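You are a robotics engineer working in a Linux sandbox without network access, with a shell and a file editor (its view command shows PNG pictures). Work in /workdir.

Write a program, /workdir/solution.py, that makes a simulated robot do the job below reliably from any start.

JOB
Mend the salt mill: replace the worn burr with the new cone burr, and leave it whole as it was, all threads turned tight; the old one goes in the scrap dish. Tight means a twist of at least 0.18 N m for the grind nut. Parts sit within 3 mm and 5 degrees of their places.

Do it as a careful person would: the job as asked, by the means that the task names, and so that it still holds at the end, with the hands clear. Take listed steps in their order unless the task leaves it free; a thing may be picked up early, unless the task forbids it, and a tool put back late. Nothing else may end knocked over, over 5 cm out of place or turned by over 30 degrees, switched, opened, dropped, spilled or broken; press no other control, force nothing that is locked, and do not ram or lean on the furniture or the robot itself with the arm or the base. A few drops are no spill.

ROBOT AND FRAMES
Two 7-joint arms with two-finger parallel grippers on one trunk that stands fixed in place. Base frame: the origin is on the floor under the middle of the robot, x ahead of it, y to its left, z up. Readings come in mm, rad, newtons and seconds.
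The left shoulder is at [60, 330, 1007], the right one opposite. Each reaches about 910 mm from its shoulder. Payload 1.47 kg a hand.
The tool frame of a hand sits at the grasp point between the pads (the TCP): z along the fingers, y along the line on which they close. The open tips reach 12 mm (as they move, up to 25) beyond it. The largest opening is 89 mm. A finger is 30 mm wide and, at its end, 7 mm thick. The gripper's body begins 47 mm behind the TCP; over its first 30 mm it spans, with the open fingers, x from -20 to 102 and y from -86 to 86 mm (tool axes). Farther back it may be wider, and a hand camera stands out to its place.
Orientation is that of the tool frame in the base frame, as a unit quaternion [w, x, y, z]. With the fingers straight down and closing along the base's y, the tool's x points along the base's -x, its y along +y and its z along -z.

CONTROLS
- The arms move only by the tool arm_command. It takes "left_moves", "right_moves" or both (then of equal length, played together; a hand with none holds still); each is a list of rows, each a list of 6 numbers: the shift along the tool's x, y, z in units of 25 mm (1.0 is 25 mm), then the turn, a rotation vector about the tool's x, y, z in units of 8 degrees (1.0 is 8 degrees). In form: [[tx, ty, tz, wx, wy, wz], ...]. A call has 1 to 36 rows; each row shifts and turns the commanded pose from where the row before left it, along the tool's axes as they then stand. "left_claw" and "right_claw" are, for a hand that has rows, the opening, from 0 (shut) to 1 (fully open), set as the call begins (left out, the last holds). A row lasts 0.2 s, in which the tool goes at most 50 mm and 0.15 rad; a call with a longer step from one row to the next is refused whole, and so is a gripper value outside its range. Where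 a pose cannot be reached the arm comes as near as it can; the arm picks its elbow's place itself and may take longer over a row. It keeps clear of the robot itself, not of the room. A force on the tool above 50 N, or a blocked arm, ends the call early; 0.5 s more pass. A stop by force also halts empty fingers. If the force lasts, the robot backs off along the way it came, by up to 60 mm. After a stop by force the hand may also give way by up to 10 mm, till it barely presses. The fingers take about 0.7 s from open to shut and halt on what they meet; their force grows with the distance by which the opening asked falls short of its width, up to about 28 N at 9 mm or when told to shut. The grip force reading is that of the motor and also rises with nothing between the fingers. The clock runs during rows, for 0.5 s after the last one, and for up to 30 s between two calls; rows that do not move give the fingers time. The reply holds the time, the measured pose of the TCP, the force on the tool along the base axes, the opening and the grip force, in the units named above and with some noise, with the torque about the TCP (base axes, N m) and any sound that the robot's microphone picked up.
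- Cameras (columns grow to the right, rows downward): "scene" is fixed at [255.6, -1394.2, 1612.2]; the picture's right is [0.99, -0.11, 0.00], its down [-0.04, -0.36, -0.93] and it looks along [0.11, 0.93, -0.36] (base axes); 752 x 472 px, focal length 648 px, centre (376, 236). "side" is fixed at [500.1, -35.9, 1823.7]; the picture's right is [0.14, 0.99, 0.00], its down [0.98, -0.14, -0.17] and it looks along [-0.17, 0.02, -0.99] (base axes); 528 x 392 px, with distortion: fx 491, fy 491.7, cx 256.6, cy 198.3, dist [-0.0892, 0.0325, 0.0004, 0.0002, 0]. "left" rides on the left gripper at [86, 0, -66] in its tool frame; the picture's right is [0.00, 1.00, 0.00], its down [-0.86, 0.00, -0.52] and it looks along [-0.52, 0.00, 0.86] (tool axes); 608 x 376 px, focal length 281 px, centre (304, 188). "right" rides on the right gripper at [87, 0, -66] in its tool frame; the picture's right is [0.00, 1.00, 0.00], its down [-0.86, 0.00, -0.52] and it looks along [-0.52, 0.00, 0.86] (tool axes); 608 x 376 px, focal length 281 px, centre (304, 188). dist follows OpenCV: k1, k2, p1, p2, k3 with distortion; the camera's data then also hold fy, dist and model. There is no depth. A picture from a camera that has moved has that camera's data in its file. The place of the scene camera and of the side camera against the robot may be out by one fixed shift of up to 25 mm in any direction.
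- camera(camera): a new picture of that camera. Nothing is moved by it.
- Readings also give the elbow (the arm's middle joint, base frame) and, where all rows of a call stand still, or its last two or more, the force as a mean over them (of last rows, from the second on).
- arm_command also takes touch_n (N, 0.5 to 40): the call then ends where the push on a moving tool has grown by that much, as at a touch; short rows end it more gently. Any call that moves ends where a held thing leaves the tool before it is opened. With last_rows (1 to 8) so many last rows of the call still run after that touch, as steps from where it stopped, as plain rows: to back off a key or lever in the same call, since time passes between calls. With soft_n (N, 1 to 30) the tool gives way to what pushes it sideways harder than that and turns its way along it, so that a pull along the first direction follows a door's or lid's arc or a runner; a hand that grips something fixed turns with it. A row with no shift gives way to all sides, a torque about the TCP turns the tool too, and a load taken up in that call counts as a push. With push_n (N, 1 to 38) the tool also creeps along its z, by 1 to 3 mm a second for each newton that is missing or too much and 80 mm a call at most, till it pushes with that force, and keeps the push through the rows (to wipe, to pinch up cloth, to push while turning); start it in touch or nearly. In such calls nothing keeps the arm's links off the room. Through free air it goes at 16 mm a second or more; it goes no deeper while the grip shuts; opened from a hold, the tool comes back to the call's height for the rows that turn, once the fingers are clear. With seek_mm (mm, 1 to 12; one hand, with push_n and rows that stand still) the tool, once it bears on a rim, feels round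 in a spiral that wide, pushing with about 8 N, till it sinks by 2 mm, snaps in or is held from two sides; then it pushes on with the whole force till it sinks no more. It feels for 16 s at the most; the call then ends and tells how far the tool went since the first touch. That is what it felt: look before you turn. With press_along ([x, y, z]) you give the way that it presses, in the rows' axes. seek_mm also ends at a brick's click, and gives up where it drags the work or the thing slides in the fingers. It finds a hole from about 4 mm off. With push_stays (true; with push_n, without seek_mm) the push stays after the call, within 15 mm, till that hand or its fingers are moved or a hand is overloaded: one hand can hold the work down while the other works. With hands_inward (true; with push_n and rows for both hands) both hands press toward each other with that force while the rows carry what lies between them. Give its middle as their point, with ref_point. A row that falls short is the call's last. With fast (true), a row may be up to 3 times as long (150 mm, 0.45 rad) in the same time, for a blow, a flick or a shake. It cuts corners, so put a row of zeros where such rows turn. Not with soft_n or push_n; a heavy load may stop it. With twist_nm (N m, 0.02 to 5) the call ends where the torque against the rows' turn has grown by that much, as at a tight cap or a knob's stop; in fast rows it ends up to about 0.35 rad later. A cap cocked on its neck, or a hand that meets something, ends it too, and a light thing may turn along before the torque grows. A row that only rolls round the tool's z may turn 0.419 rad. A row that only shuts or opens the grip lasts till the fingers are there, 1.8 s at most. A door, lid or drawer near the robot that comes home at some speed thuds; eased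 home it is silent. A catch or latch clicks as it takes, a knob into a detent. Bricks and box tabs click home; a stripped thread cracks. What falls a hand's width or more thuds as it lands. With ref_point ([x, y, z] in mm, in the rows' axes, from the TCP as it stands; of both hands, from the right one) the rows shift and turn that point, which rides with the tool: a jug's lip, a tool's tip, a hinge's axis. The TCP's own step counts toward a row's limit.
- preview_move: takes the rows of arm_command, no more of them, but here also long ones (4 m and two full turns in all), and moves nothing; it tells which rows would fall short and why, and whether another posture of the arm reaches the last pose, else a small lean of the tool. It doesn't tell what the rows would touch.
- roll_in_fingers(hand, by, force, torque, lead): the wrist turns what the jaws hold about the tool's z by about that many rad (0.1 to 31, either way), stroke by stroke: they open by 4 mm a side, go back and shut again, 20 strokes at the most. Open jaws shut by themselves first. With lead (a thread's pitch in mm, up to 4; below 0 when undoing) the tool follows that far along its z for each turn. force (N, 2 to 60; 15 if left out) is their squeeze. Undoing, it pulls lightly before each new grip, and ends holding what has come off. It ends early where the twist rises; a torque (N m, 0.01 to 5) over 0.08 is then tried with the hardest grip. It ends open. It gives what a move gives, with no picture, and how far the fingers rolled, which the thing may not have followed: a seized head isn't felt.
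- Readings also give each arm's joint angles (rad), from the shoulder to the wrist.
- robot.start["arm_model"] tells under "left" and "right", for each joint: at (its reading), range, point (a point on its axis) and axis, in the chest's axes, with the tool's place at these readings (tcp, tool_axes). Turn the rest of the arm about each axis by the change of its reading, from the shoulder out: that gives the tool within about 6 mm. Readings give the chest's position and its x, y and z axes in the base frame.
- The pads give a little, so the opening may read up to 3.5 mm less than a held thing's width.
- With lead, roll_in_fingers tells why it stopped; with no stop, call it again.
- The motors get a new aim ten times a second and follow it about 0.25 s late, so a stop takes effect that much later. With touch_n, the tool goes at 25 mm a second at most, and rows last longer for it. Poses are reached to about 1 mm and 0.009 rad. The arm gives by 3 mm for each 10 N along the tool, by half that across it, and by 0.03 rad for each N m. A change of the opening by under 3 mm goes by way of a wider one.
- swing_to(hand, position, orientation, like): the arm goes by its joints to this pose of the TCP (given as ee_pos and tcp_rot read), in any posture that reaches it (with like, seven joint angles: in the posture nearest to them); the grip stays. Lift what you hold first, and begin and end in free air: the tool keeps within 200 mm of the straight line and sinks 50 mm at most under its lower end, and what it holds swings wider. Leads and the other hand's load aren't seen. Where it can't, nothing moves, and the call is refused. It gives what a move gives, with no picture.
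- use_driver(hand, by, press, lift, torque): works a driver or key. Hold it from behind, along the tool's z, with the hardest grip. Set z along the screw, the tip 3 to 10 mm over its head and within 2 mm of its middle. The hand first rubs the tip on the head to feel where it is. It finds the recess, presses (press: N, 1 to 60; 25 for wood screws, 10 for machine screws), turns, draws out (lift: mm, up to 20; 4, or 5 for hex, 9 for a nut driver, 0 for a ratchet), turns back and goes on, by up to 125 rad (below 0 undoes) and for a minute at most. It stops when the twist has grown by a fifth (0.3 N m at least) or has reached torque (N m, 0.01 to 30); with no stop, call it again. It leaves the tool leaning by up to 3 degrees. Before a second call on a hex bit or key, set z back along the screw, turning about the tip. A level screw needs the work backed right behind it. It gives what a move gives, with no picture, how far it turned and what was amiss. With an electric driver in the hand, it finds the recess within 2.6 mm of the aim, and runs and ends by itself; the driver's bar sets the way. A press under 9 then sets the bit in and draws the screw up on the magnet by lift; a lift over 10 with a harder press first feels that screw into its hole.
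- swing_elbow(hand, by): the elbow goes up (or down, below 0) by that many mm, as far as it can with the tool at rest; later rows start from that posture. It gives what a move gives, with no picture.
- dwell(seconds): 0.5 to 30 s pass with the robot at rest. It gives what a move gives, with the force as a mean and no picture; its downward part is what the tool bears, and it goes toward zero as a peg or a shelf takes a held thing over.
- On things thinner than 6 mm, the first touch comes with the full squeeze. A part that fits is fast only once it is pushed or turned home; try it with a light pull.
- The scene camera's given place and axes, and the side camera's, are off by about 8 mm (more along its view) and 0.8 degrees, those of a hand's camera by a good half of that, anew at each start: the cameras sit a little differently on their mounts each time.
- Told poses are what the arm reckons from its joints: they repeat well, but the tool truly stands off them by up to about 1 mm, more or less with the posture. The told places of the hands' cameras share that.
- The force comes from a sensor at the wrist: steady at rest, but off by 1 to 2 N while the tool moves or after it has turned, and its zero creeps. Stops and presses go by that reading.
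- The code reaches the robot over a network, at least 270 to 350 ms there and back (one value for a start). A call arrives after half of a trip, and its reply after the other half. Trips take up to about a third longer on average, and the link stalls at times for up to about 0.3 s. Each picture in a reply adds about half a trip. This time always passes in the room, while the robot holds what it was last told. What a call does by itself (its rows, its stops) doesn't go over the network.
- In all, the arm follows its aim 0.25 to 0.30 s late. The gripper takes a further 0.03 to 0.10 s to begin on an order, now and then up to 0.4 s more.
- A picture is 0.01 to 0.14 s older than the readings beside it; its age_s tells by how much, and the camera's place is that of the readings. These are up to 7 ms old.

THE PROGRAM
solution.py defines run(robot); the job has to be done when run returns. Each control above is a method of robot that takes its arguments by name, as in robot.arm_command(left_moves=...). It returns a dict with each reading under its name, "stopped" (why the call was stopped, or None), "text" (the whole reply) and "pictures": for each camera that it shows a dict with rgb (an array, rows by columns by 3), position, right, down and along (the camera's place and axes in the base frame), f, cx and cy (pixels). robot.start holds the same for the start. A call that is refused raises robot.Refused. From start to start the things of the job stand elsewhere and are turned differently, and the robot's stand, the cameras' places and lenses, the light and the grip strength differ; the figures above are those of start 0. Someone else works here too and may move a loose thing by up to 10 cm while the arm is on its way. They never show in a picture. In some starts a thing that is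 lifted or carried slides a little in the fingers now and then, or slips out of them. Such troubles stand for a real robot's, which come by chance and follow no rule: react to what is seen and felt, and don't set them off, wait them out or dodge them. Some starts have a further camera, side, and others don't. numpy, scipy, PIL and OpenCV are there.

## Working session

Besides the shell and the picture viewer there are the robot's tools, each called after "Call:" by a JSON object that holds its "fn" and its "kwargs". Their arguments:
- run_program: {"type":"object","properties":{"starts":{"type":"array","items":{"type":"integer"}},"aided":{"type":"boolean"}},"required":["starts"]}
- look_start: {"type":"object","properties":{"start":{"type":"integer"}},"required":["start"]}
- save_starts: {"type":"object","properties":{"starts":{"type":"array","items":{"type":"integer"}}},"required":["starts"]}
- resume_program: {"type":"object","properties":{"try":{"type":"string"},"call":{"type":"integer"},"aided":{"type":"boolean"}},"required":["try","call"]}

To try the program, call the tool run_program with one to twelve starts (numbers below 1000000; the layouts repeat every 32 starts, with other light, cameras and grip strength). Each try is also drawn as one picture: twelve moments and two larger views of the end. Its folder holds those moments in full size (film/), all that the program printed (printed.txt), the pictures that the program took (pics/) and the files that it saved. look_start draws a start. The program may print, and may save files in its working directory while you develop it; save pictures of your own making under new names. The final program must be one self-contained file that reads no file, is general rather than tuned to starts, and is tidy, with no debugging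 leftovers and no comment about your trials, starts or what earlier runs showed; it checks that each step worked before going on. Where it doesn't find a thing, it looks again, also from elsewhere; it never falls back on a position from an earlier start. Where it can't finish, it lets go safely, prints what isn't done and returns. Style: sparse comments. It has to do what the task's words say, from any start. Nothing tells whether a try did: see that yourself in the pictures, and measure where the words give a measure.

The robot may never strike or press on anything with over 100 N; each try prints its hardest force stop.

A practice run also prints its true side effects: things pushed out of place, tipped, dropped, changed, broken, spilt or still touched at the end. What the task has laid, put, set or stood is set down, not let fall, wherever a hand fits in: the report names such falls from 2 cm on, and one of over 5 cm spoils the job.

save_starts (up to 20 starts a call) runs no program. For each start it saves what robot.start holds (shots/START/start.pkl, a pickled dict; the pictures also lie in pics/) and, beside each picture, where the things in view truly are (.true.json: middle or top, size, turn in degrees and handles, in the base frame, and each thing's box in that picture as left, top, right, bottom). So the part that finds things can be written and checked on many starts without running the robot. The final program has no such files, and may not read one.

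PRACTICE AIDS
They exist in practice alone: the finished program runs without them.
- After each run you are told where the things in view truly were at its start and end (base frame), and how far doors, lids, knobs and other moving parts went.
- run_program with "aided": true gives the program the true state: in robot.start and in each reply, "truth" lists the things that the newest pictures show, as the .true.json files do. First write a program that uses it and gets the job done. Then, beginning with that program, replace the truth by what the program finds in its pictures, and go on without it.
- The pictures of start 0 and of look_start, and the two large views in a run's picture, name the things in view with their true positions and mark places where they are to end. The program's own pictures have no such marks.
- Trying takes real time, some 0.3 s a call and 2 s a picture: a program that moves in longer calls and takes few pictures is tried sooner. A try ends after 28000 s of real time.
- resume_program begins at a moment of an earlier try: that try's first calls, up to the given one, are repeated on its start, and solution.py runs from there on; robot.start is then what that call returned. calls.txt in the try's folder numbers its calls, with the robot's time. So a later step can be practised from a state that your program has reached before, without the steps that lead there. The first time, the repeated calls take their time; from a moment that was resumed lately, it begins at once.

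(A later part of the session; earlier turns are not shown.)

```bash
cd /workdir; ls; wc -l main.py; sed -n 1,520p main.py
```

```text
aided1.py
aided2.py
data.py
dev.py
e1.py
e10.py
e2.py
e3.py
e4.py
e5.py
e6.py
e7.py
e8.py
e9.py
ed.py
kin.py
lib0.py
main.py
mk.py
montage.py
mounts.pkl
pics
runs
shots
solution.py
start0
t1.py
t10.py
t2.py
t3.py
t4.py
t5.py
t6.py
t7.py
t8.py
t9.py
tl.py
truth.py
v
vis0.py
vis1.py
vis2.py
996 main.py
"""Replaces the worn burr of a salt mill.

The left hand steadies the mill. The right hand does the work and finds everything with its own camera.
Lengths are in mm, heights count from the counter, and a hand's yaw and pitch are in degrees.
"""
from collections import namedtuple

import cv2
import numpy as np
from scipy import ndimage
from scipy.optimize import least_squares
from scipy.spatial.transform import Rotation

# face and hole: radii of the edges seen on top; sink: the TCP over the top when gripped;
# rim and rest: heights of the underside where the part meets the mill and where it comes to lie.
Part = namedtuple('Part', 'name radius height face hole sink rim rest')
CAP = Part('cap', 28.0, 50.0, 26.4, 0.0, -12.0, 115.0, 105.0)
NUT = Part('grind nut', 14.0, 14.0, 13.1, 3.2, 14.0, 144.0, 137.0)
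WORN = Part('worn burr', 14.5, 26.0, 14.0, 3.1, 13.5, 144.0, 105.0)
NEW = Part('new burr', 14.5, 26.0, 13.6, 3.1, 13.5, 144.0, 105.0)

COUNTER = 890.0
MILL_RADIUS, RING_TOP, SHAFT_TOP = 29.0, 115.0, 144.0
RING_EDGES = ((16.5, 115.0), (25.25, 114.0), (25.25, 103.75), (28.5, 104.5))
NUT_HOME, THREAD_PITCH, THREAD_TURNS = 145.0, 1.0, 6.0
DISH_RADIUS, DISH_HEIGHT, DISH_FLOOR = 64.0, 20.0, 4.0
DISH_EDGES = ((50.5, 18.0), (48.0, 21.0))

CRUISE = 196.0
WORK_YAW, STROKE = -188.0, 160.0
HOLD_YAW, HOLD_PITCH, HOLD_HEIGHT = -8.0, 55.0, 76.0
OPEN = 89.0
SURE, LIKELY = 1.0, 0.7

UP = np.array([0.0, 0.0, 1.0])
STILL = [0.0] * 6


class Stuck(Exception):
    """The job cannot go on."""


class Dropped(Exception):
    """The carried part has left the fingers."""


def at(xy, height=0.0):
    return np.array([xy[0], xy[1], COUNTER + height])


def apart(a, b):
    return np.linalg.norm(np.asarray(a)[..., :2] - np.asarray(b)[..., :2], axis=-1)


def heading(degrees):
    return np.array([np.cos(np.radians(degrees)), np.sin(np.radians(degrees)), 0.0])


def tool_axes(yaw, pitch=0.0):
    """Fingers down, tipped by pitch toward the heading yaw; the camera is on the side facing away from it."""
    return Rotation.from_euler('ZY', [yaw, -pitch], degrees=True).as_matrix() @ np.diag([-1.0, 1.0, -1.0])


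def grid(centre, half, step):
    x, y = np.meshgrid(*[np.arange(-h, h + step / 2, step) for h in np.broadcast_to(half, 2)], indexing='ij')
    return np.stack([x, y, 0 * x], -1) + centre


def arc(radius, height=0.0, middle=0.0, half=np.pi, count=40):
    """Points on a level circle, each with its tangent."""
    angle = middle + half * (2 * np.arange(count) + 1 - count) / count
    c, s = np.cos(angle), np.sin(angle)
    return np.column_stack([radius * c, radius * s, np.full(count, height), -s, c, 0 * c])


def square(half, height, yaw):
    """Points on the straight sides of a level square, each with its tangent."""
    sides = [(heading(yaw + turn), heading(yaw + turn + 90)) for turn in range(0, 360, 90)]
    return np.array([[*half * (out + offset * along) + height * UP, *along]
                     for out, along in sides for offset in np.linspace(-0.68, 0.68, 8)])


def rings(radii, heights=(0.0,), count=12):
    return np.vstack([arc(r, h, count=count)[:, :3] for r in radii for h in heights])


def face(part, height=0.0):
    edges = [(part.face, 48), (part.hole, 32)]
    return np.vstack([arc(radius, height, count=count) for radius, count in edges if radius])


def finger_boxes(width):
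    tip, half = 26.5 - 14.5 * (width / OPEN) ** 2.4, width / 2
    boxes = [((-15, 15), (half, half + 7), (-25, tip)), ((-15, 15), (half + 6, half + 14), (-40, tip - 14)),
             ((-19, 19), (half + 4, half + 34), (-58, tip - 48))]
    return [(x, (side * y[0], side * y[1]), z) for x, y, z in boxes for side in (1, -1)]


def hand_points(width):
    body = [((-18, 18), (-width / 2 - 42, width / 2 + 42), (-100, -40)), ((-38, 38), (-56, 56), (-200, -65)),
            ((-60, -38), (-20, 20), (-135, -95)), ((40, 110), (-20, 20), (-120, -55))]
    lattices = [np.meshgrid(*[np.linspace(a, b, int(abs(b - a) / 18) + 2) for a, b in box])
                for box in finger_boxes(width) + body]
    return np.vstack([np.stack(lattice, -1).reshape(-1, 3) for lattice in lattices])


def clearance(points, obstacles):
    """The least gap between points and upright cylinders (x, y, radius, height)."""
    beside = apart(points[:, None], obstacles) - obstacles[:, 2]
    return np.maximum(beside, points[:, None, 2] - COUNTER - obstacles[:, 3]).min()


class View:
    """A picture of the working hand's camera, whose mounting error is a shift and a turn."""

    def __init__(self, picture, tcp, axes, width, mount):
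        self.mount = mount
        self.origin = np.array(picture['position'], float)
        self.frame = np.array([picture['right'], picture['down'], picture['along']], float).T
        self.focal, self.centre = picture['f'], np.array([picture['cx'], picture['cy']]) - 0.5
        rgb = cv2.GaussianBlur(np.asarray(picture['rgb'], np.float32), (0, 0), 0.8) + 1
        self.seen = np.ones(rgb.shape[:2], np.float32)
        for box in finger_boxes(width):
            self.hide(np.stack(np.meshgrid(*box), -1).reshape(-1, 3) @ axes.T + tcp)
        margin = 5 if mount.any() else 35
        self.seen = cv2.erode(self.seen, np.ones((margin, margin), np.uint8))

        # Colours are taken against the counter, which is the commonest light one.
        grey = rgb.mean(2)
        low, high = np.percentile(grey[self.seen > 0], [72, 90])
        tone = rgb / np.median(rgb[(grey >= low) & (grey <= high)], axis=0)
        self.light = tone.mean(2)
        self.warmth = np.log((tone[..., 0] + 0.03) / (tone[..., 2] + 0.03))

        tone = np.log(tone + 0.15)
        gx, gy = cv2.Sobel(tone, -1, 1, 0, scale=0.125), cv2.Sobel(tone, -1, 0, 1, scale=0.125)
        xx, yy, xy = (gx * gx).mean(2), (gy * gy).mean(2), (gx * gy).mean(2)
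        energy = cv2.GaussianBlur(xx + yy, (0, 0), 1.8) + 3 * np.percentile(xx + yy, 30) + 0.012 ** 2
        self.edges = np.dstack([(xx - yy) / energy * self.seen, 2 * xy / energy * self.seen, self.seen])

    @property
    def eye(self):
        return self.origin + self.frame @ self.mount[:3]

    def project(self, points, mount=None):
        mount = self.mount if mount is None else mount
        frame = self.frame @ Rotation.from_rotvec(mount[3:]).as_matrix()
        p = (points - self.origin - self.frame @ mount[:3]) @ frame
        return self.focal * p[..., :2] / np.maximum(p[..., 2:], 1) + self.centre

    def hide(self, points):
        cv2.fillConvexPoly(self.seen, cv2.convexHull(self.project(points).astype(np.int32)), 0)

    def sample(self, image, points):
        pixels = self.project(points).astype(np.float32)
        flat, image = pixels.reshape(-1, pixels.shape[-2], 2), np.asarray(image, np.float32)
        values = [cv2.remap(image, flat[i:i + 30000], None, cv2.INTER_LINEAR) for i in range(0, len(flat), 30000)]
        return np.concatenate(values).reshape(pixels.shape[:-1] + image.shape[2:])

    def match(self, outline, spots):
        """How well the picture's edges run along an outline put at each of the spots."""
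        if len(spots) > 2000:
            return np.concatenate([self.match(outline, some) for some in np.array_split(spots, len(spots) // 1000)])
        points = spots[:, None] + outline[:, :3]
        u, v = np.moveaxis(self.project(points + outline[:, 3:]) - self.project(points), -1, 0)
        c, s, seen = np.moveaxis(self.sample(self.edges, points), -1, 0)
        along = (c * (v * v - u * u) - 2 * s * u * v) / (u * u + v * v + 1e-9)
        return along.sum(-1) / np.maximum(seen.sum(-1), 0.7 * len(outline))

    def fit(self, outline, guess, half, avoid=()):
        """The best place for an outline on the level of a guess, and its score."""
        step = np.linalg.norm(guess + outline[0, :3] - self.eye) / self.focal * 1.4
        spots = grid(guess, half, step).reshape(-1, 3)
        for point in avoid:
            spots = spots[apart(self.project(spots), self.project(point)) > 8]
        for _ in range(3):
            scores = self.match(outline, spots)
            best = spots[scores.argmax()]
            spots, step = grid(best, step, step / 4).reshape(-1, 3), step / 4
        return best, scores.max()

    def fit_in_depth(self, outline, guess, half, rises):
        """As fit, but also on other levels along the line of sight."""
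        ray = guess - self.eye
        return max((self.fit(outline, guess + rise * ray / ray[2], half) for rise in rises), key=lambda found: found[1])

    def lettering(self, top):
        """The dark marks on the cap's top, by radius and degree."""
        marks = self.sample(self.light, top + rings(np.arange(5, 23), count=360).reshape(-1, 360, 3))
        return np.minimum(marks / (cv2.GaussianBlur(marks, (0, 0), 12) + 0.02) - 1, 0)


def share(views, test, points):
    """The share of the points (last axis) that pass a test in the views which show them."""
    passed = sum(v.sample(np.dstack([test(v) * v.seen, v.seen]), points).sum(-2) for v in views)
    return passed[..., 0] / np.maximum(passed[..., 1], 0.6 * points.shape[-2])


def brown(view):
    return (view.warmth > 0.18) & (view.light < 0.42)


def rusty(view):
    return view.warmth > 0.25


def black(view):
    return np.clip((0.72 - view.light) / 0.2, 0, 1) * (view.warmth < 0.12)


def plain(view):
    light = cv2.GaussianBlur(np.minimum(view.light, 0.97), (0, 0), 1.0)
    return (light > 0.62) & (np.hypot(*np.gradient(light)) < 0.016)


def find_mill(views, centre, half):
    """The mill by its wooden body with steel above it."""
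    spots = grid(at(centre), half, 5.0)
    wood = share(views, brown, spots[..., None, :] + rings([18], (3, 15, 30, 42), 6))
    above = share(views, brown, spots[..., None, :] + rings([22], (100, 112), 6))
    scores = wood - 0.5 * above
    if scores.max() < 0.55:
        return None
    best = spots.reshape(-1, 3)[scores.argmax()]
    return spots[(scores > scores.max() - 0.03) & (apart(spots, best) < 30)].mean(0)[:2]


def find_dish(views, centre, half):
    """The dish: a dark patch with light counter round it and a square rim."""
    spots = grid(at(centre, DISH_HEIGHT / 2), half, 4.0)
    reach = np.linalg.norm(grid(0, 92, 4.0), axis=-1)
    inside, border = reach < 48, (reach > 72) & (reach < 90)
    dark = share(views, black, spots[..., None, :]).astype(np.float32)
    scores = cv2.filter2D(dark, -1, inside / inside.sum() - border / border.sum())
    peaks = (scores == ndimage.maximum_filter(scores, 21)) & (scores > 0.3)
    rims = [np.vstack([square(*edge, yaw) for edge in DISH_EDGES]) for yaw in range(0, 90, 3)]
    for patch in spots[peaks][np.argsort(-scores[peaks])[:6]]:
        near = grid(at(patch), 12, 1.5).reshape(-1, 3)
        matches = [view.match(rim, near) for view in views for rim in rims]
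        if np.max(matches) > 0.92:
            return near[np.max(matches, 0).argmax(), :2]
    return None


def map_counter(views, centre, things):
    """Spots on the counter, the free room round each, and the clutter behind them; known things are left out."""
    spots = grid(at(centre), (350, 480), 5.0)
    for view in views:
        for x, y, radius, height in things:
            view.hide(at((x, y)) + rings([radius + 8], (0, height)))
    free = share(views, plain, spots[..., None, :] + rings([2], count=4)) > 0.7
    for x, y, radius, height in things:
        free |= apart(spots, (x, y)) < radius + 0.3 * height + 18
    labels, _ = ndimage.label(ndimage.binary_opening(free, iterations=2))
    free = labels == np.bincount(labels[labels > 0]).argmax()
    bulky = ndimage.binary_opening(np.maximum.accumulate(free) & ~free, np.ones((13, 13)))
    depth = 5 * ndimage.distance_transform_edt(bulky)[::4, ::4]
    cells = (depth > 0) & (depth < 70)
    clutter = np.column_stack([spots[::4, ::4][cells][:, :2], np.full(cells.sum(), 14), 60 + 3.5 * depth[cells]])
    return spots, 5 * ndimage.distance_transform_edt(np.pad(free, 1))[1:-1, 1:-1], clutter


def calibrate(views, pixels, guess):
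    """The camera's mounting error, the place of a point that all views show, and the misfit in pixels."""
    def misfit(x):
        errors = [view.project(guess + [x[6], x[7], 0], x[:6]) - pixel for view, pixel in zip(views, pixels)]
        return np.r_[np.ravel(errors), x[:3] / 15, x[3:6] / 0.025]
    result = least_squares(misfit, np.zeros(8), x_scale=[1, 1, 1, 0.005, 0.005, 0.005, 1, 1], loss='soft_l1')
    return result.x[:6], guess + [*result.x[6:], 0], np.abs(result.fun[:-6]).max()


class Arm:
    """One arm, moved by the place, yaw and pitch of its tool."""

    def __init__(self, robot, side, readings):
        self.robot, self.side, self.readings = robot, side, readings
        joints = np.array(robot.start['arm_model'][side]['point']) + robot.start['chest position']
        self.shoulder = joints[0]
        self.span = np.linalg.norm(joints[3] - joints[1]) + np.linalg.norm(joints[5] - joints[3])
        self.yaw, self.pitch, self.load = 0.0, 0.0, None
        self.sync()

    def read(self, name):
        return self.readings[f'{self.side}_{name}']

    @property
    def pos(self):
        return np.array(self.read('ee_pos'), float)

    @property
    def axes(self):
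        return Rotation.from_quat(np.roll(self.read('tcp_rot'), -1)).as_matrix()

    def sync(self):
        self.aim, self.goal, self.aim_axes = self.pos, self.pos, self.axes
        yaw = np.degrees(np.arctan2(-self.axes[0, 1], self.axes[1, 1]))
        self.yaw = yaw + 360 * round((self.yaw - yaw) / 360)

    def bearing(self, pos):
        return np.degrees(np.arctan2(pos[1] - self.shoulder[1], pos[0] - self.shoulder[0]))

    def slack(self, pos, axes):
        """How much farther the arm could stretch at this pose."""
        wrist = pos - 247 * axes[:, 2] - self.shoulder
        along = wrist @ axes[:, 2]
        return self.span - 12 - np.hypot(np.linalg.norm(wrist - along * axes[:, 2]) - 76, along)

    def leaned(self, pos, axes):
        """The axes, tipped outward just enough to bring the place within reach."""
        about = heading(self.bearing(pos) - 90)
        for lean in np.radians(np.arange(0, 50, 0.5)):
            tipped = Rotation.from_rotvec(about * lean).as_matrix() @ axes
            if self.slack(pos, tipped) >= 0:
                break
        return tipped

    def send(self, rows, width=None, **options):
        options[f'{self.side}_moves'] = [[float(value) for value in row] for row in rows]
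        if width is not None:
            options[f'{self.side}_claw'] = float(np.clip(width / OPEN, 0, 1))
        reply = self.robot.arm_command(**options)
        self.readings.update(reply)
        if reply['stopped']:
            self.sync()
        if self.load and ('left the tool' in (reply['stopped'] or '') or not self.grips(self.load)):
            raise Dropped
        return reply

    def go(self, pos=None, yaw=None, pitch=None, width=None, step=35.0, wait=0, rest=0, loaded=False, **options):
        """Moves in a straight line, between rows of standing still. In free air a small miss is made up next time."""
        pos = self.goal if pos is None else np.array(pos, float)
        start = np.array([self.yaw, self.pitch])
        angles = np.array([self.yaw if yaw is None else yaw, self.pitch if pitch is None else pitch])
        distance = np.linalg.norm(pos - self.aim)
        rolling = distance < 2 and angles[1] == 0 == self.pitch and self.slack(pos, tool_axes(0)) > 0
        count = int(np.ceil(max(distance / step, np.linalg.norm(angles - start) / (22 if rolling else 7), 1)))
        rows, origin = [STILL] * wait, self.aim
        for t in np.arange(1, count + 1) / count:
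            place = origin + t * (pos - origin)
            axes = self.leaned(place, tool_axes(*start + t * (angles - start)))
            turn = Rotation.from_matrix(self.aim_axes.T @ axes).as_rotvec()
            limit = 0.41 if rolling and np.linalg.norm(turn[:2]) < 1e-4 else 0.145
            pieces = int(np.linalg.norm(turn) / limit) + 1
            for _ in range(pieces):
                rows.append([*self.aim_axes.T @ (place - self.aim) / pieces / 25, *np.degrees(turn) / pieces / 8])
                self.aim_axes = self.aim_axes @ Rotation.from_rotvec(turn / pieces).as_matrix()
            self.aim, self.aim_axes = place, axes
        rows += [STILL] * rest
        self.goal, (self.yaw, self.pitch) = pos, angles
        for first in range(0, len(rows), 36):
            reply = self.send(rows[first:first + 36], width, **options)
            if reply['stopped']:
                if not options:
                    raise Stuck(f'the {self.side} arm was stopped on its way')
                return reply
        if not loaded and not options:
            miss, twist = self.pos - self.aim, Rotation.from_matrix(self.aim_axes.T @ self.axes).as_rotvec()
            gain = 1.0 if np.linalg.norm(miss) > 2.5 else 0.6
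            self.aim = self.aim + gain * miss
            self.aim_axes = self.aim_axes @ Rotation.from_rotvec(gain * twist).as_matrix()
        return reply

    def settle(self):
        for _ in range(3):
            if np.linalg.norm(self.pos - self.goal) > 0.5:
                self.go(rest=1)

    def grip(self, width):
        self.send([STILL], width)

    def grips(self, part):
        return abs(self.read('grip_width') + 0.5 - 2 * part.radius) < 3.5

    def push(self, force, rows=6):
        reply = self.send([STILL] * rows, push_n=force)
        self.sync()
        self.aim = self.aim - 0.72 * max(self.read('contact_force')[2], 0) * UP
        return reply

    def comes_loose(self, lift):
        """Whether what is gripped follows a light pull; if not, the hand goes back."""
        self.go(rest=2, loaded=True)
        before, bearing = self.pos[2], self.read('mean force')[2]
        self.go(self.goal + lift * UP, rest=3, loaded=True)
        if bearing - self.read('mean force')[2] < 2.5 and self.pos[2] - before > 0.55 * lift:
            return True
        self.go(self.goal - lift * UP, loaded=True)
        return False

    def square_elbow(self):
        """Brings the elbow into the plane of shoulder and hand, away from the other arm."""
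        bearing = np.radians(self.bearing(self.pos))
        like = [bearing - 0.1, 0.25, 0.1, 1.35, 0.0, 1.55, bearing - np.radians(self.yaw) - np.pi]
        try:
            self.readings.update(self.robot.swing_to(hand=self.side, position=self.read('ee_pos'),
                                                     orientation=self.read('tcp_rot'), like=[float(q) for q in like]))
        except self.robot.Refused:
            return
        self.sync()


class Job:
    def __init__(self, robot):
        self.robot, self.readings = robot, dict(robot.start)
        self.holder, self.hand = Arm(robot, 'left', self.readings), Arm(robot, 'right', self.readings)
        self.mount = np.zeros(6)
        self.mill = self.dish = self.lettering = None
        self.spots = self.room = self.clutter = None
        self.stack, self.loose = [WORN, NUT, CAP], {}
        self.in_hand = None
        self.holding = False
        self.undone = 0.0

    # Looking

    def look(self):
        reply = self.robot.camera(camera='right')
        self.readings.update(reply)
        hand = self.hand
        return View(reply['pictures']['right'], hand.pos, hand.axes, hand.read('grip_width'), self.mount)

    def pause(self, seconds):
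        self.readings.update(self.robot.dwell(seconds=seconds))

    def sweep(self, x):
        """Pictures along the counter, with the fingers shut to hide little."""
        for y in (100, -100, -300):
            self.travel(at((x, y), 250), min(0, self.hand.bearing((x, y)) - 25), width=0)
            yield self.look()

    def look_round(self, xy):
        """Pictures of a place from above and then from several sides."""
        for shift, turn in (((0, 0), 0), ((0, -80), 0), ((-70, 70), 60), ((-70, -20), -70), ((-110, 0), 130)):
            self.travel(at(xy + shift, CRUISE + 15), WORK_YAW + turn)
            yield self.look()

    def survey(self):
        self.park_holder()
        views, centre = [], (620, -100)
        for x in (450, 550, 380):
            views += self.sweep(x)
            self.mill = find_mill(views, centre, (280, 420))
            if self.mill is not None and self.calibrate(views):
                break
        else:
            raise Stuck('the mill was not found')
        for x in (None, 550, 380):
            views += self.sweep(x) if x else []
            self.dish = find_dish(views, centre, (300, 460))
            top, score = max((view.fit(face(NEW), at(centre, NEW.height), (240, 380)) for view in views
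                              if view.eye[2] > COUNTER + 280), key=lambda found: found[1])
            if self.dish is not None and score > SURE:
                break
        else:
            raise Stuck('the scrap dish or the new burr was not found')
        self.loose[NEW] = top[:2]
        self.spots, self.room, self.clutter = map_counter(views, centre, self.things())

    def calibrate(self, views):
        """Works out how the camera sits from pictures of the cap's top, and adds these to the views."""
        top, new, pixels = at(self.mill, self.top_height(CAP)), [], []
        for yaw, ahead, aside, height in ((-95, 20, 0, 225), (-95, -10, 45, 190), (-188, -20, -80, 255),
                                          (-188, 0, 0, 185), (-275, -10, -45, 195), (-275, 40, 40, 250)):
            self.travel(at(top, height) - ahead * heading(yaw) + aside * heading(yaw + 90), yaw, width=OPEN)
            view = self.look()
            spot, score = view.fit_in_depth(face(CAP), top, 36, np.arange(-12, 13, 4))
            if score > SURE:
                new.append(view)
                pixels.append(view.project(spot))
        if len(new) < 4:
            return False
        for _ in range(2):
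            self.mount[:], top, misfit = calibrate(new, pixels, top)
            pixels = [view.project(view.fit(face(CAP), top, 3)[0]) for view in new]
        self.mill = top[:2]
        views += new
        return misfit < 1.5

    def top_height(self, part):
        return NUT_HOME if part is NUT and not self.undone else part.rest + part.height

    def sight_mill(self, view, half):
        """Where a picture shows the mill near its known place, or None."""
        if CAP in self.stack:
            outline = face(CAP, self.top_height(CAP))
        else:
            toward = view.eye[:2] - self.mill
            outline = np.vstack([arc(*edge, np.arctan2(toward[1], toward[0]), 1.75, 30) for edge in RING_EDGES])
        spot, score = view.fit(outline, at(self.mill), half)
        return spot[:2] if score > LIKELY else None

    def mill_in_place(self):
        spot = self.sight_mill(self.look(), 8)
        return spot is not None and apart(spot, self.mill) < 3.5

    def centre_on_mill(self):
        """Crosses two lines of sight to the mill's axis; where it has gone, looks round for it."""
        for _ in range(4):
            across, spots = [], []
            for turn in sorted((45, -45), key=lambda turn: abs(WORK_YAW + turn - self.hand.yaw)):
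                self.travel(at(self.mill, CRUISE), WORK_YAW + turn)
                view = self.look()
                spot = self.sight_mill(view, 22)
                if spot is not None:
                    self.mill = spot
                    across.append(np.cross(at(spot) - view.eye, UP)[:2])
                    spots.append(spot)
            if len(spots) == 2 and apart(*spots) < 4:
                self.mill = np.linalg.solve(across, np.sum(np.multiply(across, spots), 1))
                return view
            if len(spots) < 2 and not self.holding:
                self.pause(2)
                found = find_mill(list(self.look_round(self.mill)), self.mill, 150)
                self.mill = self.mill if found is None else found
        raise Stuck('the mill was lost from sight')

    def height_on_mill(self, part, view):
        """How high a picture shows the part's top on the mill's axis, or None."""
        levels = part.rest + part.height + np.arange(-10, 30, 0.25)
        scores = [view.fit(face(part), at(self.mill, level), 0.5)[1] for level in levels]
```

```bash
cd /workdir; sed -n 520,1100p main.py
```

```text
        scores = [view.fit(face(part), at(self.mill, level), 0.5)[1] for level in levels]
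        return levels[np.argmax(scores)] if max(scores) > LIKELY else None

    def sight(self, part, view, xy, half, least=LIKELY):
        """Where a picture shows a part standing on the counter, or None."""
        others = [at(place, other.height) for other, place in self.loose.items() if other is not part]
        top, score = view.fit(face(part), at(xy, part.height), half, others)
        if score < least or part.hole and (share([view], rusty, top + rings([7, 10])) > 0.5) != (part is WORN):
            return None
        return top[:2]

    def find(self, part):
        for view in self.look_round(self.loose[part]):
            spot = self.sight(part, view, self.loose[part], 130, SURE)
            if spot is not None:
                return spot
        for x in (450, 560):
            for view in self.sweep(x):
                spot = self.sight(part, view, (x + 130, self.hand.pos[1]), (210, 300), SURE)
                if spot is not None:
                    return spot
        raise Stuck(f'the {part.name} was not found standing on the counter')

    # Planning

    def things(self, but=None):
        """The job's things as upright cylinders."""
        top = (CAP.radius, self.top_height(CAP)) if CAP in self.stack else (NUT.radius, NUT.rest + NUT.height)
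        things = [(*self.mill, MILL_RADIUS, RING_TOP), (*self.mill, *top), (*self.dish, DISH_RADIUS, DISH_HEIGHT)]
        things += [(*xy, part.radius, part.height) for part, xy in self.loose.items() if part is not but]
        return np.array(things)

    @staticmethod
    def grasp(part, top, yaw, pitch):
        """The TCP for gripping a part just under its top, with the fingertips off what it stands on."""
        axes = tool_axes(yaw, pitch)
        tcp = top - 6 * UP - (part.sink + 6) * axes[:, 2]
        lowest = tcp[2] + 25.3 * axes[2, 2] - 15 * abs(axes[2, 0])
        return tcp + max(0, top[2] - part.height + 2.5 - lowest) * UP

    def best_angles(self, part, top, pitches=(0, 8, -8, 16, -16, 24, -24, 32, -32)):
        """The yaw and pitch that reach a part with the most room round the hand and the least lean."""
        points, choices = hand_points(2 * part.radius + 22), []
        obstacles = np.vstack([self.things(but=part), self.clutter])
        obstacles = obstacles[apart(obstacles, top) < 250]
        for pitch in pitches:
            for yaw in self.hand.bearing(top) - np.arange(30, 330, 10):
                tcp, axes = self.grasp(part, top, yaw, pitch), tool_axes(yaw, pitch)
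                if self.hand.slack(tcp, axes) > 5:
                    gap = clearance(points @ axes.T + tcp, obstacles) if len(obstacles) else np.inf
                    worth = min(gap, 20) + 3 * min(gap - 4, 0) - 0.5 * abs(pitch) - 8 * bool(pitch)
                    choices.append((worth - 0.02 * abs(yaw - WORK_YAW), yaw, pitch))
        if not choices:
            raise Stuck(f'the {part.name} is out of reach')
        return max(choices)[1:]

    def free_spot(self, part):
        """A roomy place within easy reach, on the side of the mill away from the holding arm."""
        spots, room = self.spots[::2, ::2].reshape(-1, 3), self.room[::2, ::2].ravel()
        things = self.things(but=part)
        gap = np.minimum((apart(spots[:, None], things) - things[:, 2]).min(1), self.mill[1] - spots[:, 1] - 70)
        worth = np.minimum(gap - part.radius, 55) + np.minimum(room - part.radius, 75) - 0.1 * apart(spots, self.mill)
        for index in np.argsort(-worth):
            if min(gap[index], room[index]) < part.radius + 20:
                break
            if self.hand.slack(spots[index] + CRUISE * UP, tool_axes(0)) > 15:
                return spots[index, :2]
        raise Stuck(f'there is no room to put the {part.name} down')

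    # Moving

    def travel(self, pos, yaw, pitch=0.0, width=None):
        """Takes the working hand up, over everything on the counter, and down to a pose."""
        hand, level = self.hand, max(COUNTER + CRUISE, pos[2])
        if hand.goal[2] < level - 3:
            hand.go([*hand.goal[:2], level], step=25)
        hand.go([*pos[:2], level], yaw, pitch, width, step=30)
        if pos[2] < level:
            hand.go(pos, step=25)

    def park_holder(self):
        self.holder.go(at((330, 380), 260), 0, 0, OPEN)

    def hold_mill(self):
        holder, points = self.holder, hand_points(OPEN)

        def grip_place(yaw):
            return at(self.mill, HOLD_HEIGHT) - 8 * heading(yaw)

        def worth(yaw):
            path = [points @ tool_axes(yaw, HOLD_PITCH).T + grip_place(yaw) - back * heading(yaw) for back in (0, 40, 80)]
            return min(clearance(np.vstack(path), self.things()[2:]), 10) - 0.05 * abs(yaw - HOLD_YAW)

        self.travel(at(self.mill, 250) - 40 * heading(self.hand.bearing(self.mill)), WORK_YAW, width=OPEN)
        self.hand.square_elbow()
        for _ in range(4):
            self.centre_on_mill()
            self.hand.go(yaw=WORK_YAW)
            yaw = max(HOLD_YAW + np.arange(-36, 25, 12), key=worth)
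            place, back = grip_place(yaw), -heading(yaw)
            holder.go(at((place[0] - 110, max(place[1] + 120, 150)), 200), yaw, HOLD_PITCH, OPEN)
            self.holding = True
            holder.go(place + 130 * back + 50 * UP)
            holder.go(place + 75 * back)
            if self.mill_in_place():
                holder.go(place, step=15)
                holder.settle()
                if self.mill_in_place():
                    holder.grip(0)
                    if abs(holder.read('grip_width') - 55) < 4.5:
                        self.centre_on_mill()
                        return
            self.release_mill()
        raise Stuck('the mill could not be taken hold of')

    def release_mill(self):
        if self.holding:
            holder, back = self.holder, -heading(self.holder.yaw)
            holder.grip(OPEN)
            holder.go(holder.goal + 75 * back, step=20)
            holder.go(holder.goal + 40 * back + 100 * UP)
            self.park_holder()
            self.holding = False

    def take(self, part, top):
        """Shuts the fingers on a part whose top is at the given place; tells whether they have it."""
        self.hand.grip(0)
        if self.hand.grips(part):
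            self.hand.load, self.in_hand = part, self.hand.axes.T @ (top - self.hand.pos)
        return self.hand.load is part

    def let_go(self, part):
        hand = self.hand
        hand.load = None
        hand.grip(2 * part.radius + 18)
        hand.go(hand.goal + (32 + part.height / 2) * UP, step=15)

    def carrying_pose(self, xy, height, yaw, pitch=0.0):
        """The TCP that brings the underside of the carried part to a height over a place."""
        return at(xy, height + self.hand.load.height) - tool_axes(yaw, pitch) @ self.in_hand

    def underside(self):
        return (self.hand.pos + self.hand.axes @ self.in_hand)[2] - COUNTER - self.hand.load.height

    def check_grip(self):
        """Follows the carried part where it has slid in the fingers."""
        hand, view = self.hand, self.look()
        outline, top = face(hand.load), hand.pos + hand.axes @ self.in_hand
        spot, score = view.fit(outline, top, 2)
        if score < LIKELY or apart(spot, top) > 1.2:
            spot, score = view.fit_in_depth(outline, top, 14, np.arange(-8, 4, 0.5))
            if score > LIKELY:
                self.in_hand = hand.axes.T @ (spot - hand.pos)
        return view

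    def pick(self, part):
        """Picks a part off the counter, with a fresh look at each stage of the approach."""
        hand, width = self.hand, 2 * part.radius + 22
        for _ in range(6):
            self.travel(at(self.loose[part], CRUISE + 15), WORK_YAW, width=width)
            self.loose[part] = self.find(part)
            yaw, pitch = self.best_angles(part, at(self.loose[part], part.height))
            self.travel(self.grasp(part, at(self.loose[part], part.height + 32 - part.sink), yaw, pitch), yaw, pitch, width)
            spot = self.sight(part, self.look(), self.loose[part], 10)
            if spot is not None and apart(spot, self.loose[part]) < 6:
                self.loose[part] = spot
                blocked = hand.go(self.grasp(part, at(spot, part.height), yaw, pitch), step=5, touch_n=4)['stopped']
                hand.settle()
                again = None if blocked else self.sight(part, self.look(), spot, 6)
                if again is not None and apart(again, spot) < 2.5:
                    if self.take(part, at(spot, part.height)):
                        top = self.sight(part, self.look(), spot, 4)
                        along = hand.axes.T @ (at(spot if top is None else top, part.height) - hand.pos)
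                        self.in_hand[1] = along[1]
                        del self.loose[part]
                        return
                    hand.grip(width)
            hand.go(hand.goal + 45 * UP, step=15)
            self.pause(2)
        raise Stuck(f'the {part.name} could not be picked up')

    def set_down(self, xy, floor):
        """Lowers the carried part and lets go of it, if it touches where the floor should be."""
        hand = self.hand
        touched = hand.go(self.carrying_pose(xy, floor + 14, hand.yaw, hand.pitch), step=5, touch_n=4)['stopped']
        if not touched:
            touched = hand.go(self.carrying_pose(xy, floor - 9, hand.yaw, hand.pitch), step=3, touch_n=2)['stopped']
        if not touched or self.underside() > floor + 10:
            hand.go(hand.goal + 30 * UP, step=10)
            return False
        self.let_go(hand.load)
        return True

    def park(self, part):
        pitch = self.hand.pitch
        for _ in range(4):
            xy = self.free_spot(part)
            yaw = self.best_angles(part, at(xy, part.height), [pitch])[0] if pitch else WORK_YAW
            self.travel(self.carrying_pose(xy, 56, yaw, pitch), yaw, pitch)
            if self.set_down(xy, 0.0):
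                spot = self.sight(part, self.look(), xy, 12)
                self.loose[part] = xy if spot is None else spot
                return
            self.room = np.minimum(self.room, apart(self.spots, xy) - 40)
        raise Stuck(f'the {part.name} could not be set down')

    def fetch(self, part):
        """Ends with the part in an upright hand, by way of a better place if it takes a lean to get at it."""
        self.release_mill()
        self.pick(part)
        if self.hand.pitch:
            self.park(part)
            self.pick(part)

    def recover(self):
        """Notes where a part that slipped out has to be looked for."""
        hand, part = self.hand, self.hand.load
        hand.load, fell_at = None, hand.pos[:2]
        self.travel(at(fell_at, CRUISE), hand.yaw, width=OPEN)
        self.pause(2)
        self.release_mill()
        if part in self.stack:
            self.stack.remove(part)
        if apart(fell_at, self.mill) < 15:
            self.stack.append(part)
            try:
                if self.height_on_mill(part, self.centre_on_mill()) is not None:
                    return
            except Stuck:
                pass
            self.stack.remove(part)
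        self.loose[part] = fell_at

    # The steps of the job

    def grip_on_mill(self, part):
        top = at(self.mill, self.top_height(part))
        self.travel(at(self.mill, CRUISE), WORK_YAW, width=2 * part.radius + 18)
        self.hand.go(top + part.sink * UP, step=15)
        self.hand.settle()
        if not self.take(part, top):
            raise Stuck(f'the {part.name} could not be gripped on the mill')

    def lift_off(self, part):
        hand = self.hand
        hand.go(hand.goal + 20 * UP, step=3, loaded=True)
        hand.go(at(hand.goal, CRUISE), step=8, loaded=True)
        self.stack.remove(part)

    def remove_cap(self):
        if CAP in self.stack:
            self.hold_mill()
            view = self.look()
            self.lettering = view.lettering(at(self.mill, self.top_height(CAP)))
            self.grip_on_mill(CAP)
            self.lift_off(CAP)
            self.park(CAP)

    def stroke(self, top, sense, **options):
        """Takes a new grip on the nut and turns it, following the thread; sense 1 undoes it."""
        hand = self.hand
        hand.go(at(self.mill, top + NUT.sink), WORK_YAW - sense * STROKE / 2, width=40, wait=2)
        hand.grip(0)
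        if not hand.grips(NUT):
            raise Stuck('the grind nut could not be gripped on the mill')
        rise = sense * THREAD_PITCH * STROKE / 360
        return hand.go(hand.goal + rise * UP, WORK_YAW + sense * STROKE / 2, loaded=True, **options)

    def remove_nut(self):
        if NUT not in self.stack:
            return
        if self.holding:
            self.centre_on_mill()
        else:
            self.hold_mill()
        self.travel(at(self.mill, NUT_HOME + NUT.sink + 12), WORK_YAW - STROKE / 2, width=40)
        for _ in range(26):
            self.stroke(NUT_HOME + THREAD_PITCH * min(self.undone, THREAD_TURNS), 1)
            self.undone += STROKE / 360
            if self.undone > THREAD_TURNS and self.hand.comes_loose(4.0):
                self.hand.load, self.in_hand = NUT, np.array([0, 0, NUT.sink])
                self.lift_off(NUT)
                self.park(NUT)
                return
        raise Stuck('the grind nut did not come off')

    def locate_dish(self):
        views = []
        for view in self.look_round(self.dish):
            views.append(view)
            found = find_dish(views, self.dish, 200)
            if found is not None:
                self.dish = found
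                return view
        raise Stuck('the scrap dish was lost from sight')

    def worn_burr_in_dish(self):
        spots = grid(at(self.dish, 20), 42, 2.0)[..., None, :] + rings([4, 8], count=6)
        return share([self.look()], rusty, spots).max() > 0.8

    def scrap_worn_burr(self):
        if WORN in self.stack:
            if self.holding:
                self.centre_on_mill()
            else:
                self.hold_mill()
            self.grip_on_mill(WORN)
            self.lift_off(WORN)
            self.release_mill()
        else:
            self.locate_dish()
            if self.worn_burr_in_dish():
                del self.loose[WORN]
                return
            self.pick(WORN)
        for _ in range(4):
            self.locate_dish()
            yaw, pitch = self.best_angles(WORN, at(self.dish, DISH_HEIGHT + WORN.height))
            self.travel(self.carrying_pose(self.dish, DISH_HEIGHT + 25, yaw, pitch), yaw, pitch)
            below = at(self.dish, DISH_FLOOR) + rings([30, 38])
            if share([self.look()], black, below) > 0.4 and self.set_down(self.dish, DISH_FLOOR):
                break
            self.pause(2)
        else:
            raise Stuck('the worn burr could not be set down in the scrap dish')
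        if not self.worn_burr_in_dish():
            raise Stuck('the worn burr is not seen in the scrap dish')

    def cap_yaw(self, view):
        """The yaw at which the carried cap reads as it did on the mill."""
        hand = self.hand
        marks = view.lettering(hand.pos + hand.axes @ self.in_hand)
        likeness = np.fft.irfft((np.fft.rfft(self.lettering) * np.fft.rfft(marks).conj()).sum(0))
        middle = hand.bearing(self.mill) - 180
        return middle + np.clip((hand.yaw + likeness.argmax() - middle + 180) % 360 - 180, -160, 160)

    def lower_onto_mill(self, part):
        """Sets the carried part on the mill, trying a little to each side while it rests on the rim."""
        hand = self.hand
        self.centre_on_mill()
        for ahead, aside in ((0, 0), (1, 0), (-1, 0), (0, 1), (0, -1), (2, 0), (-2, 0), (1.5, 1.5), (-1.5, -1.5),
                             (1.5, -1.5), (-1.5, 1.5), (3, 0), (-3, 0)):
            view = self.check_grip()
            yaw = self.cap_yaw(view) if part is CAP else WORK_YAW
            if self.sight_mill(view, 3) is None:
                self.centre_on_mill()
            xy = at(self.mill) + ahead * heading(yaw) + aside * heading(yaw + 90)
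            hand.go(self.carrying_pose(xy, max(self.underside(), part.rim + 3), yaw), yaw)
            hand.go(self.carrying_pose(xy, part.rim + 3, yaw), step=10)
            hand.settle()
            hand.go(self.carrying_pose(xy, part.rest - 4, yaw), step=2.5, touch_n=2)
            hand.push(5)
            if self.underside() < part.rim - 3:
                self.mill = (hand.pos + hand.axes @ self.in_hand)[:2]
                self.stack.append(part)
                return
            hand.go(hand.pos + 8 * UP, step=4)
        raise Stuck(f'the {part.name} would not go onto the mill')

    def place_on_mill(self, part):
        """Brings a part onto the shaft, and sees that it lies as low as it should."""
        hand = self.hand
        for _ in range(3):
            if part in self.stack:
                self.centre_on_mill()
                self.grip_on_mill(part)
            else:
                self.fetch(part)
                self.lower_onto_mill(part)
            for _ in range(4):
                if self.underside() > part.rest + 1.5:
                    hand.push(6, 8)
            hand.go(loaded=True)
            self.let_go(part)
            height = self.height_on_mill(part, self.centre_on_mill())
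            if height is not None and abs(height - part.rest - part.height) < 4.5:
                return
        raise Stuck(f'the {part.name} does not sit properly on the mill')

    def twist_home(self):
        """Turns the seated nut on in small steps until the fingers slip; gives the greatest twist felt."""
        hand, greatest = self.hand, 0.0

        def twist():
            return (hand.read('ft_torque')[2] - self.holder.read('ft_torque')[2]) / 2

        hand.go(at(self.mill, NUT_HOME + NUT.sink), WORK_YAW + 50, width=40, wait=2, rest=2)
        zero = twist()
        hand.grip(0)
        for _ in range(25):
            hand.go(yaw=hand.yaw - 4, loaded=True)
            felt = twist() - zero
            greatest = max(greatest, felt)
            if greatest > 0.38 or greatest > 0.26 and felt < greatest - 0.05:
                break
        return greatest

    def tighten_nut(self):
        self.hold_mill()
        top = NUT.rest + NUT.height
        self.travel(at(self.mill, top + NUT.sink + 12), WORK_YAW + STROKE / 2, width=40)
        for _ in range(30):
            stopped = self.stroke(top, -1, twist_nm=0.15)['stopped']
            top = max(top - THREAD_PITCH * STROKE / 360, NUT_HOME)
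            if stopped and top < NUT_HOME + 1 and self.twist_home() > 0.26:
                break
        else:
            raise Stuck('the grind nut did not come tight')
        self.let_go(NUT)
        height = self.height_on_mill(NUT, self.centre_on_mill())
        if height is None or height > NUT_HOME + 2:
            raise Stuck('the grind nut is not screwed right down')
        self.undone = 0.0

    def replace_cap(self):
        hand = self.hand
        for force in (18, 22, 26, 30):
            if CAP in self.stack:
                self.centre_on_mill()
                self.grip_on_mill(CAP)
            else:
                self.fetch(CAP)
                self.lower_onto_mill(CAP)
            heard = hand.push(force, 8).get('heard')
            hand.go(loaded=True)
            fast = 'snap' in str(heard) or not hand.comes_loose(2.5)
            if not fast:
                hand.push(5)
            self.let_go(CAP)
            height = self.height_on_mill(CAP, self.centre_on_mill())
            if fast and height is not None and height < self.top_height(CAP) + 1.8:
                return
        raise Stuck('the cap did not snap on')

    def do(self, step):
        for _ in range(5):
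            try:
                return step()
            except Dropped:
                self.recover()
        raise Stuck('parts keep slipping out of the fingers')

    def withdraw(self):
        """Puts down whatever is carried and takes both hands away."""
        hand = self.hand
        try:
            if hand.load and hand.load not in self.stack:
                self.park(hand.load)
        except Dropped:
            pass
        hand.load = None
        hand.grip(min(hand.read('grip_width') + 16, OPEN))
        self.travel(at((400, -350), 280), -100)
        self.release_mill()


def run(robot):
    job = Job(robot)
    steps = [('find the mill, the dish and the new burr', job.survey),
             ('take the cap off', job.remove_cap),
             ('unscrew the grind nut', job.remove_nut),
             ('put the worn burr in the scrap dish', job.scrap_worn_burr),
             ('fit the new burr', lambda: job.place_on_mill(NEW)),
             ('set the grind nut on', lambda: job.place_on_mill(NUT)),
             ('tighten the grind nut', job.tighten_nut),
             ('put the cap back', job.replace_cap)]
    try:
        while steps:
            job.do(steps[0][1])
            steps.pop(0)
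        print('The mill is mended.')
    except (Stuck, robot.Refused) as trouble:
        print(f'Stopped: {trouble}. Not done: ' + '; '.join(name for name, _ in steps) + '.')
    try:
        job.withdraw()
    except (Stuck, robot.Refused) as trouble:
        print(f'The hands could not be taken clear: {trouble}.')
```

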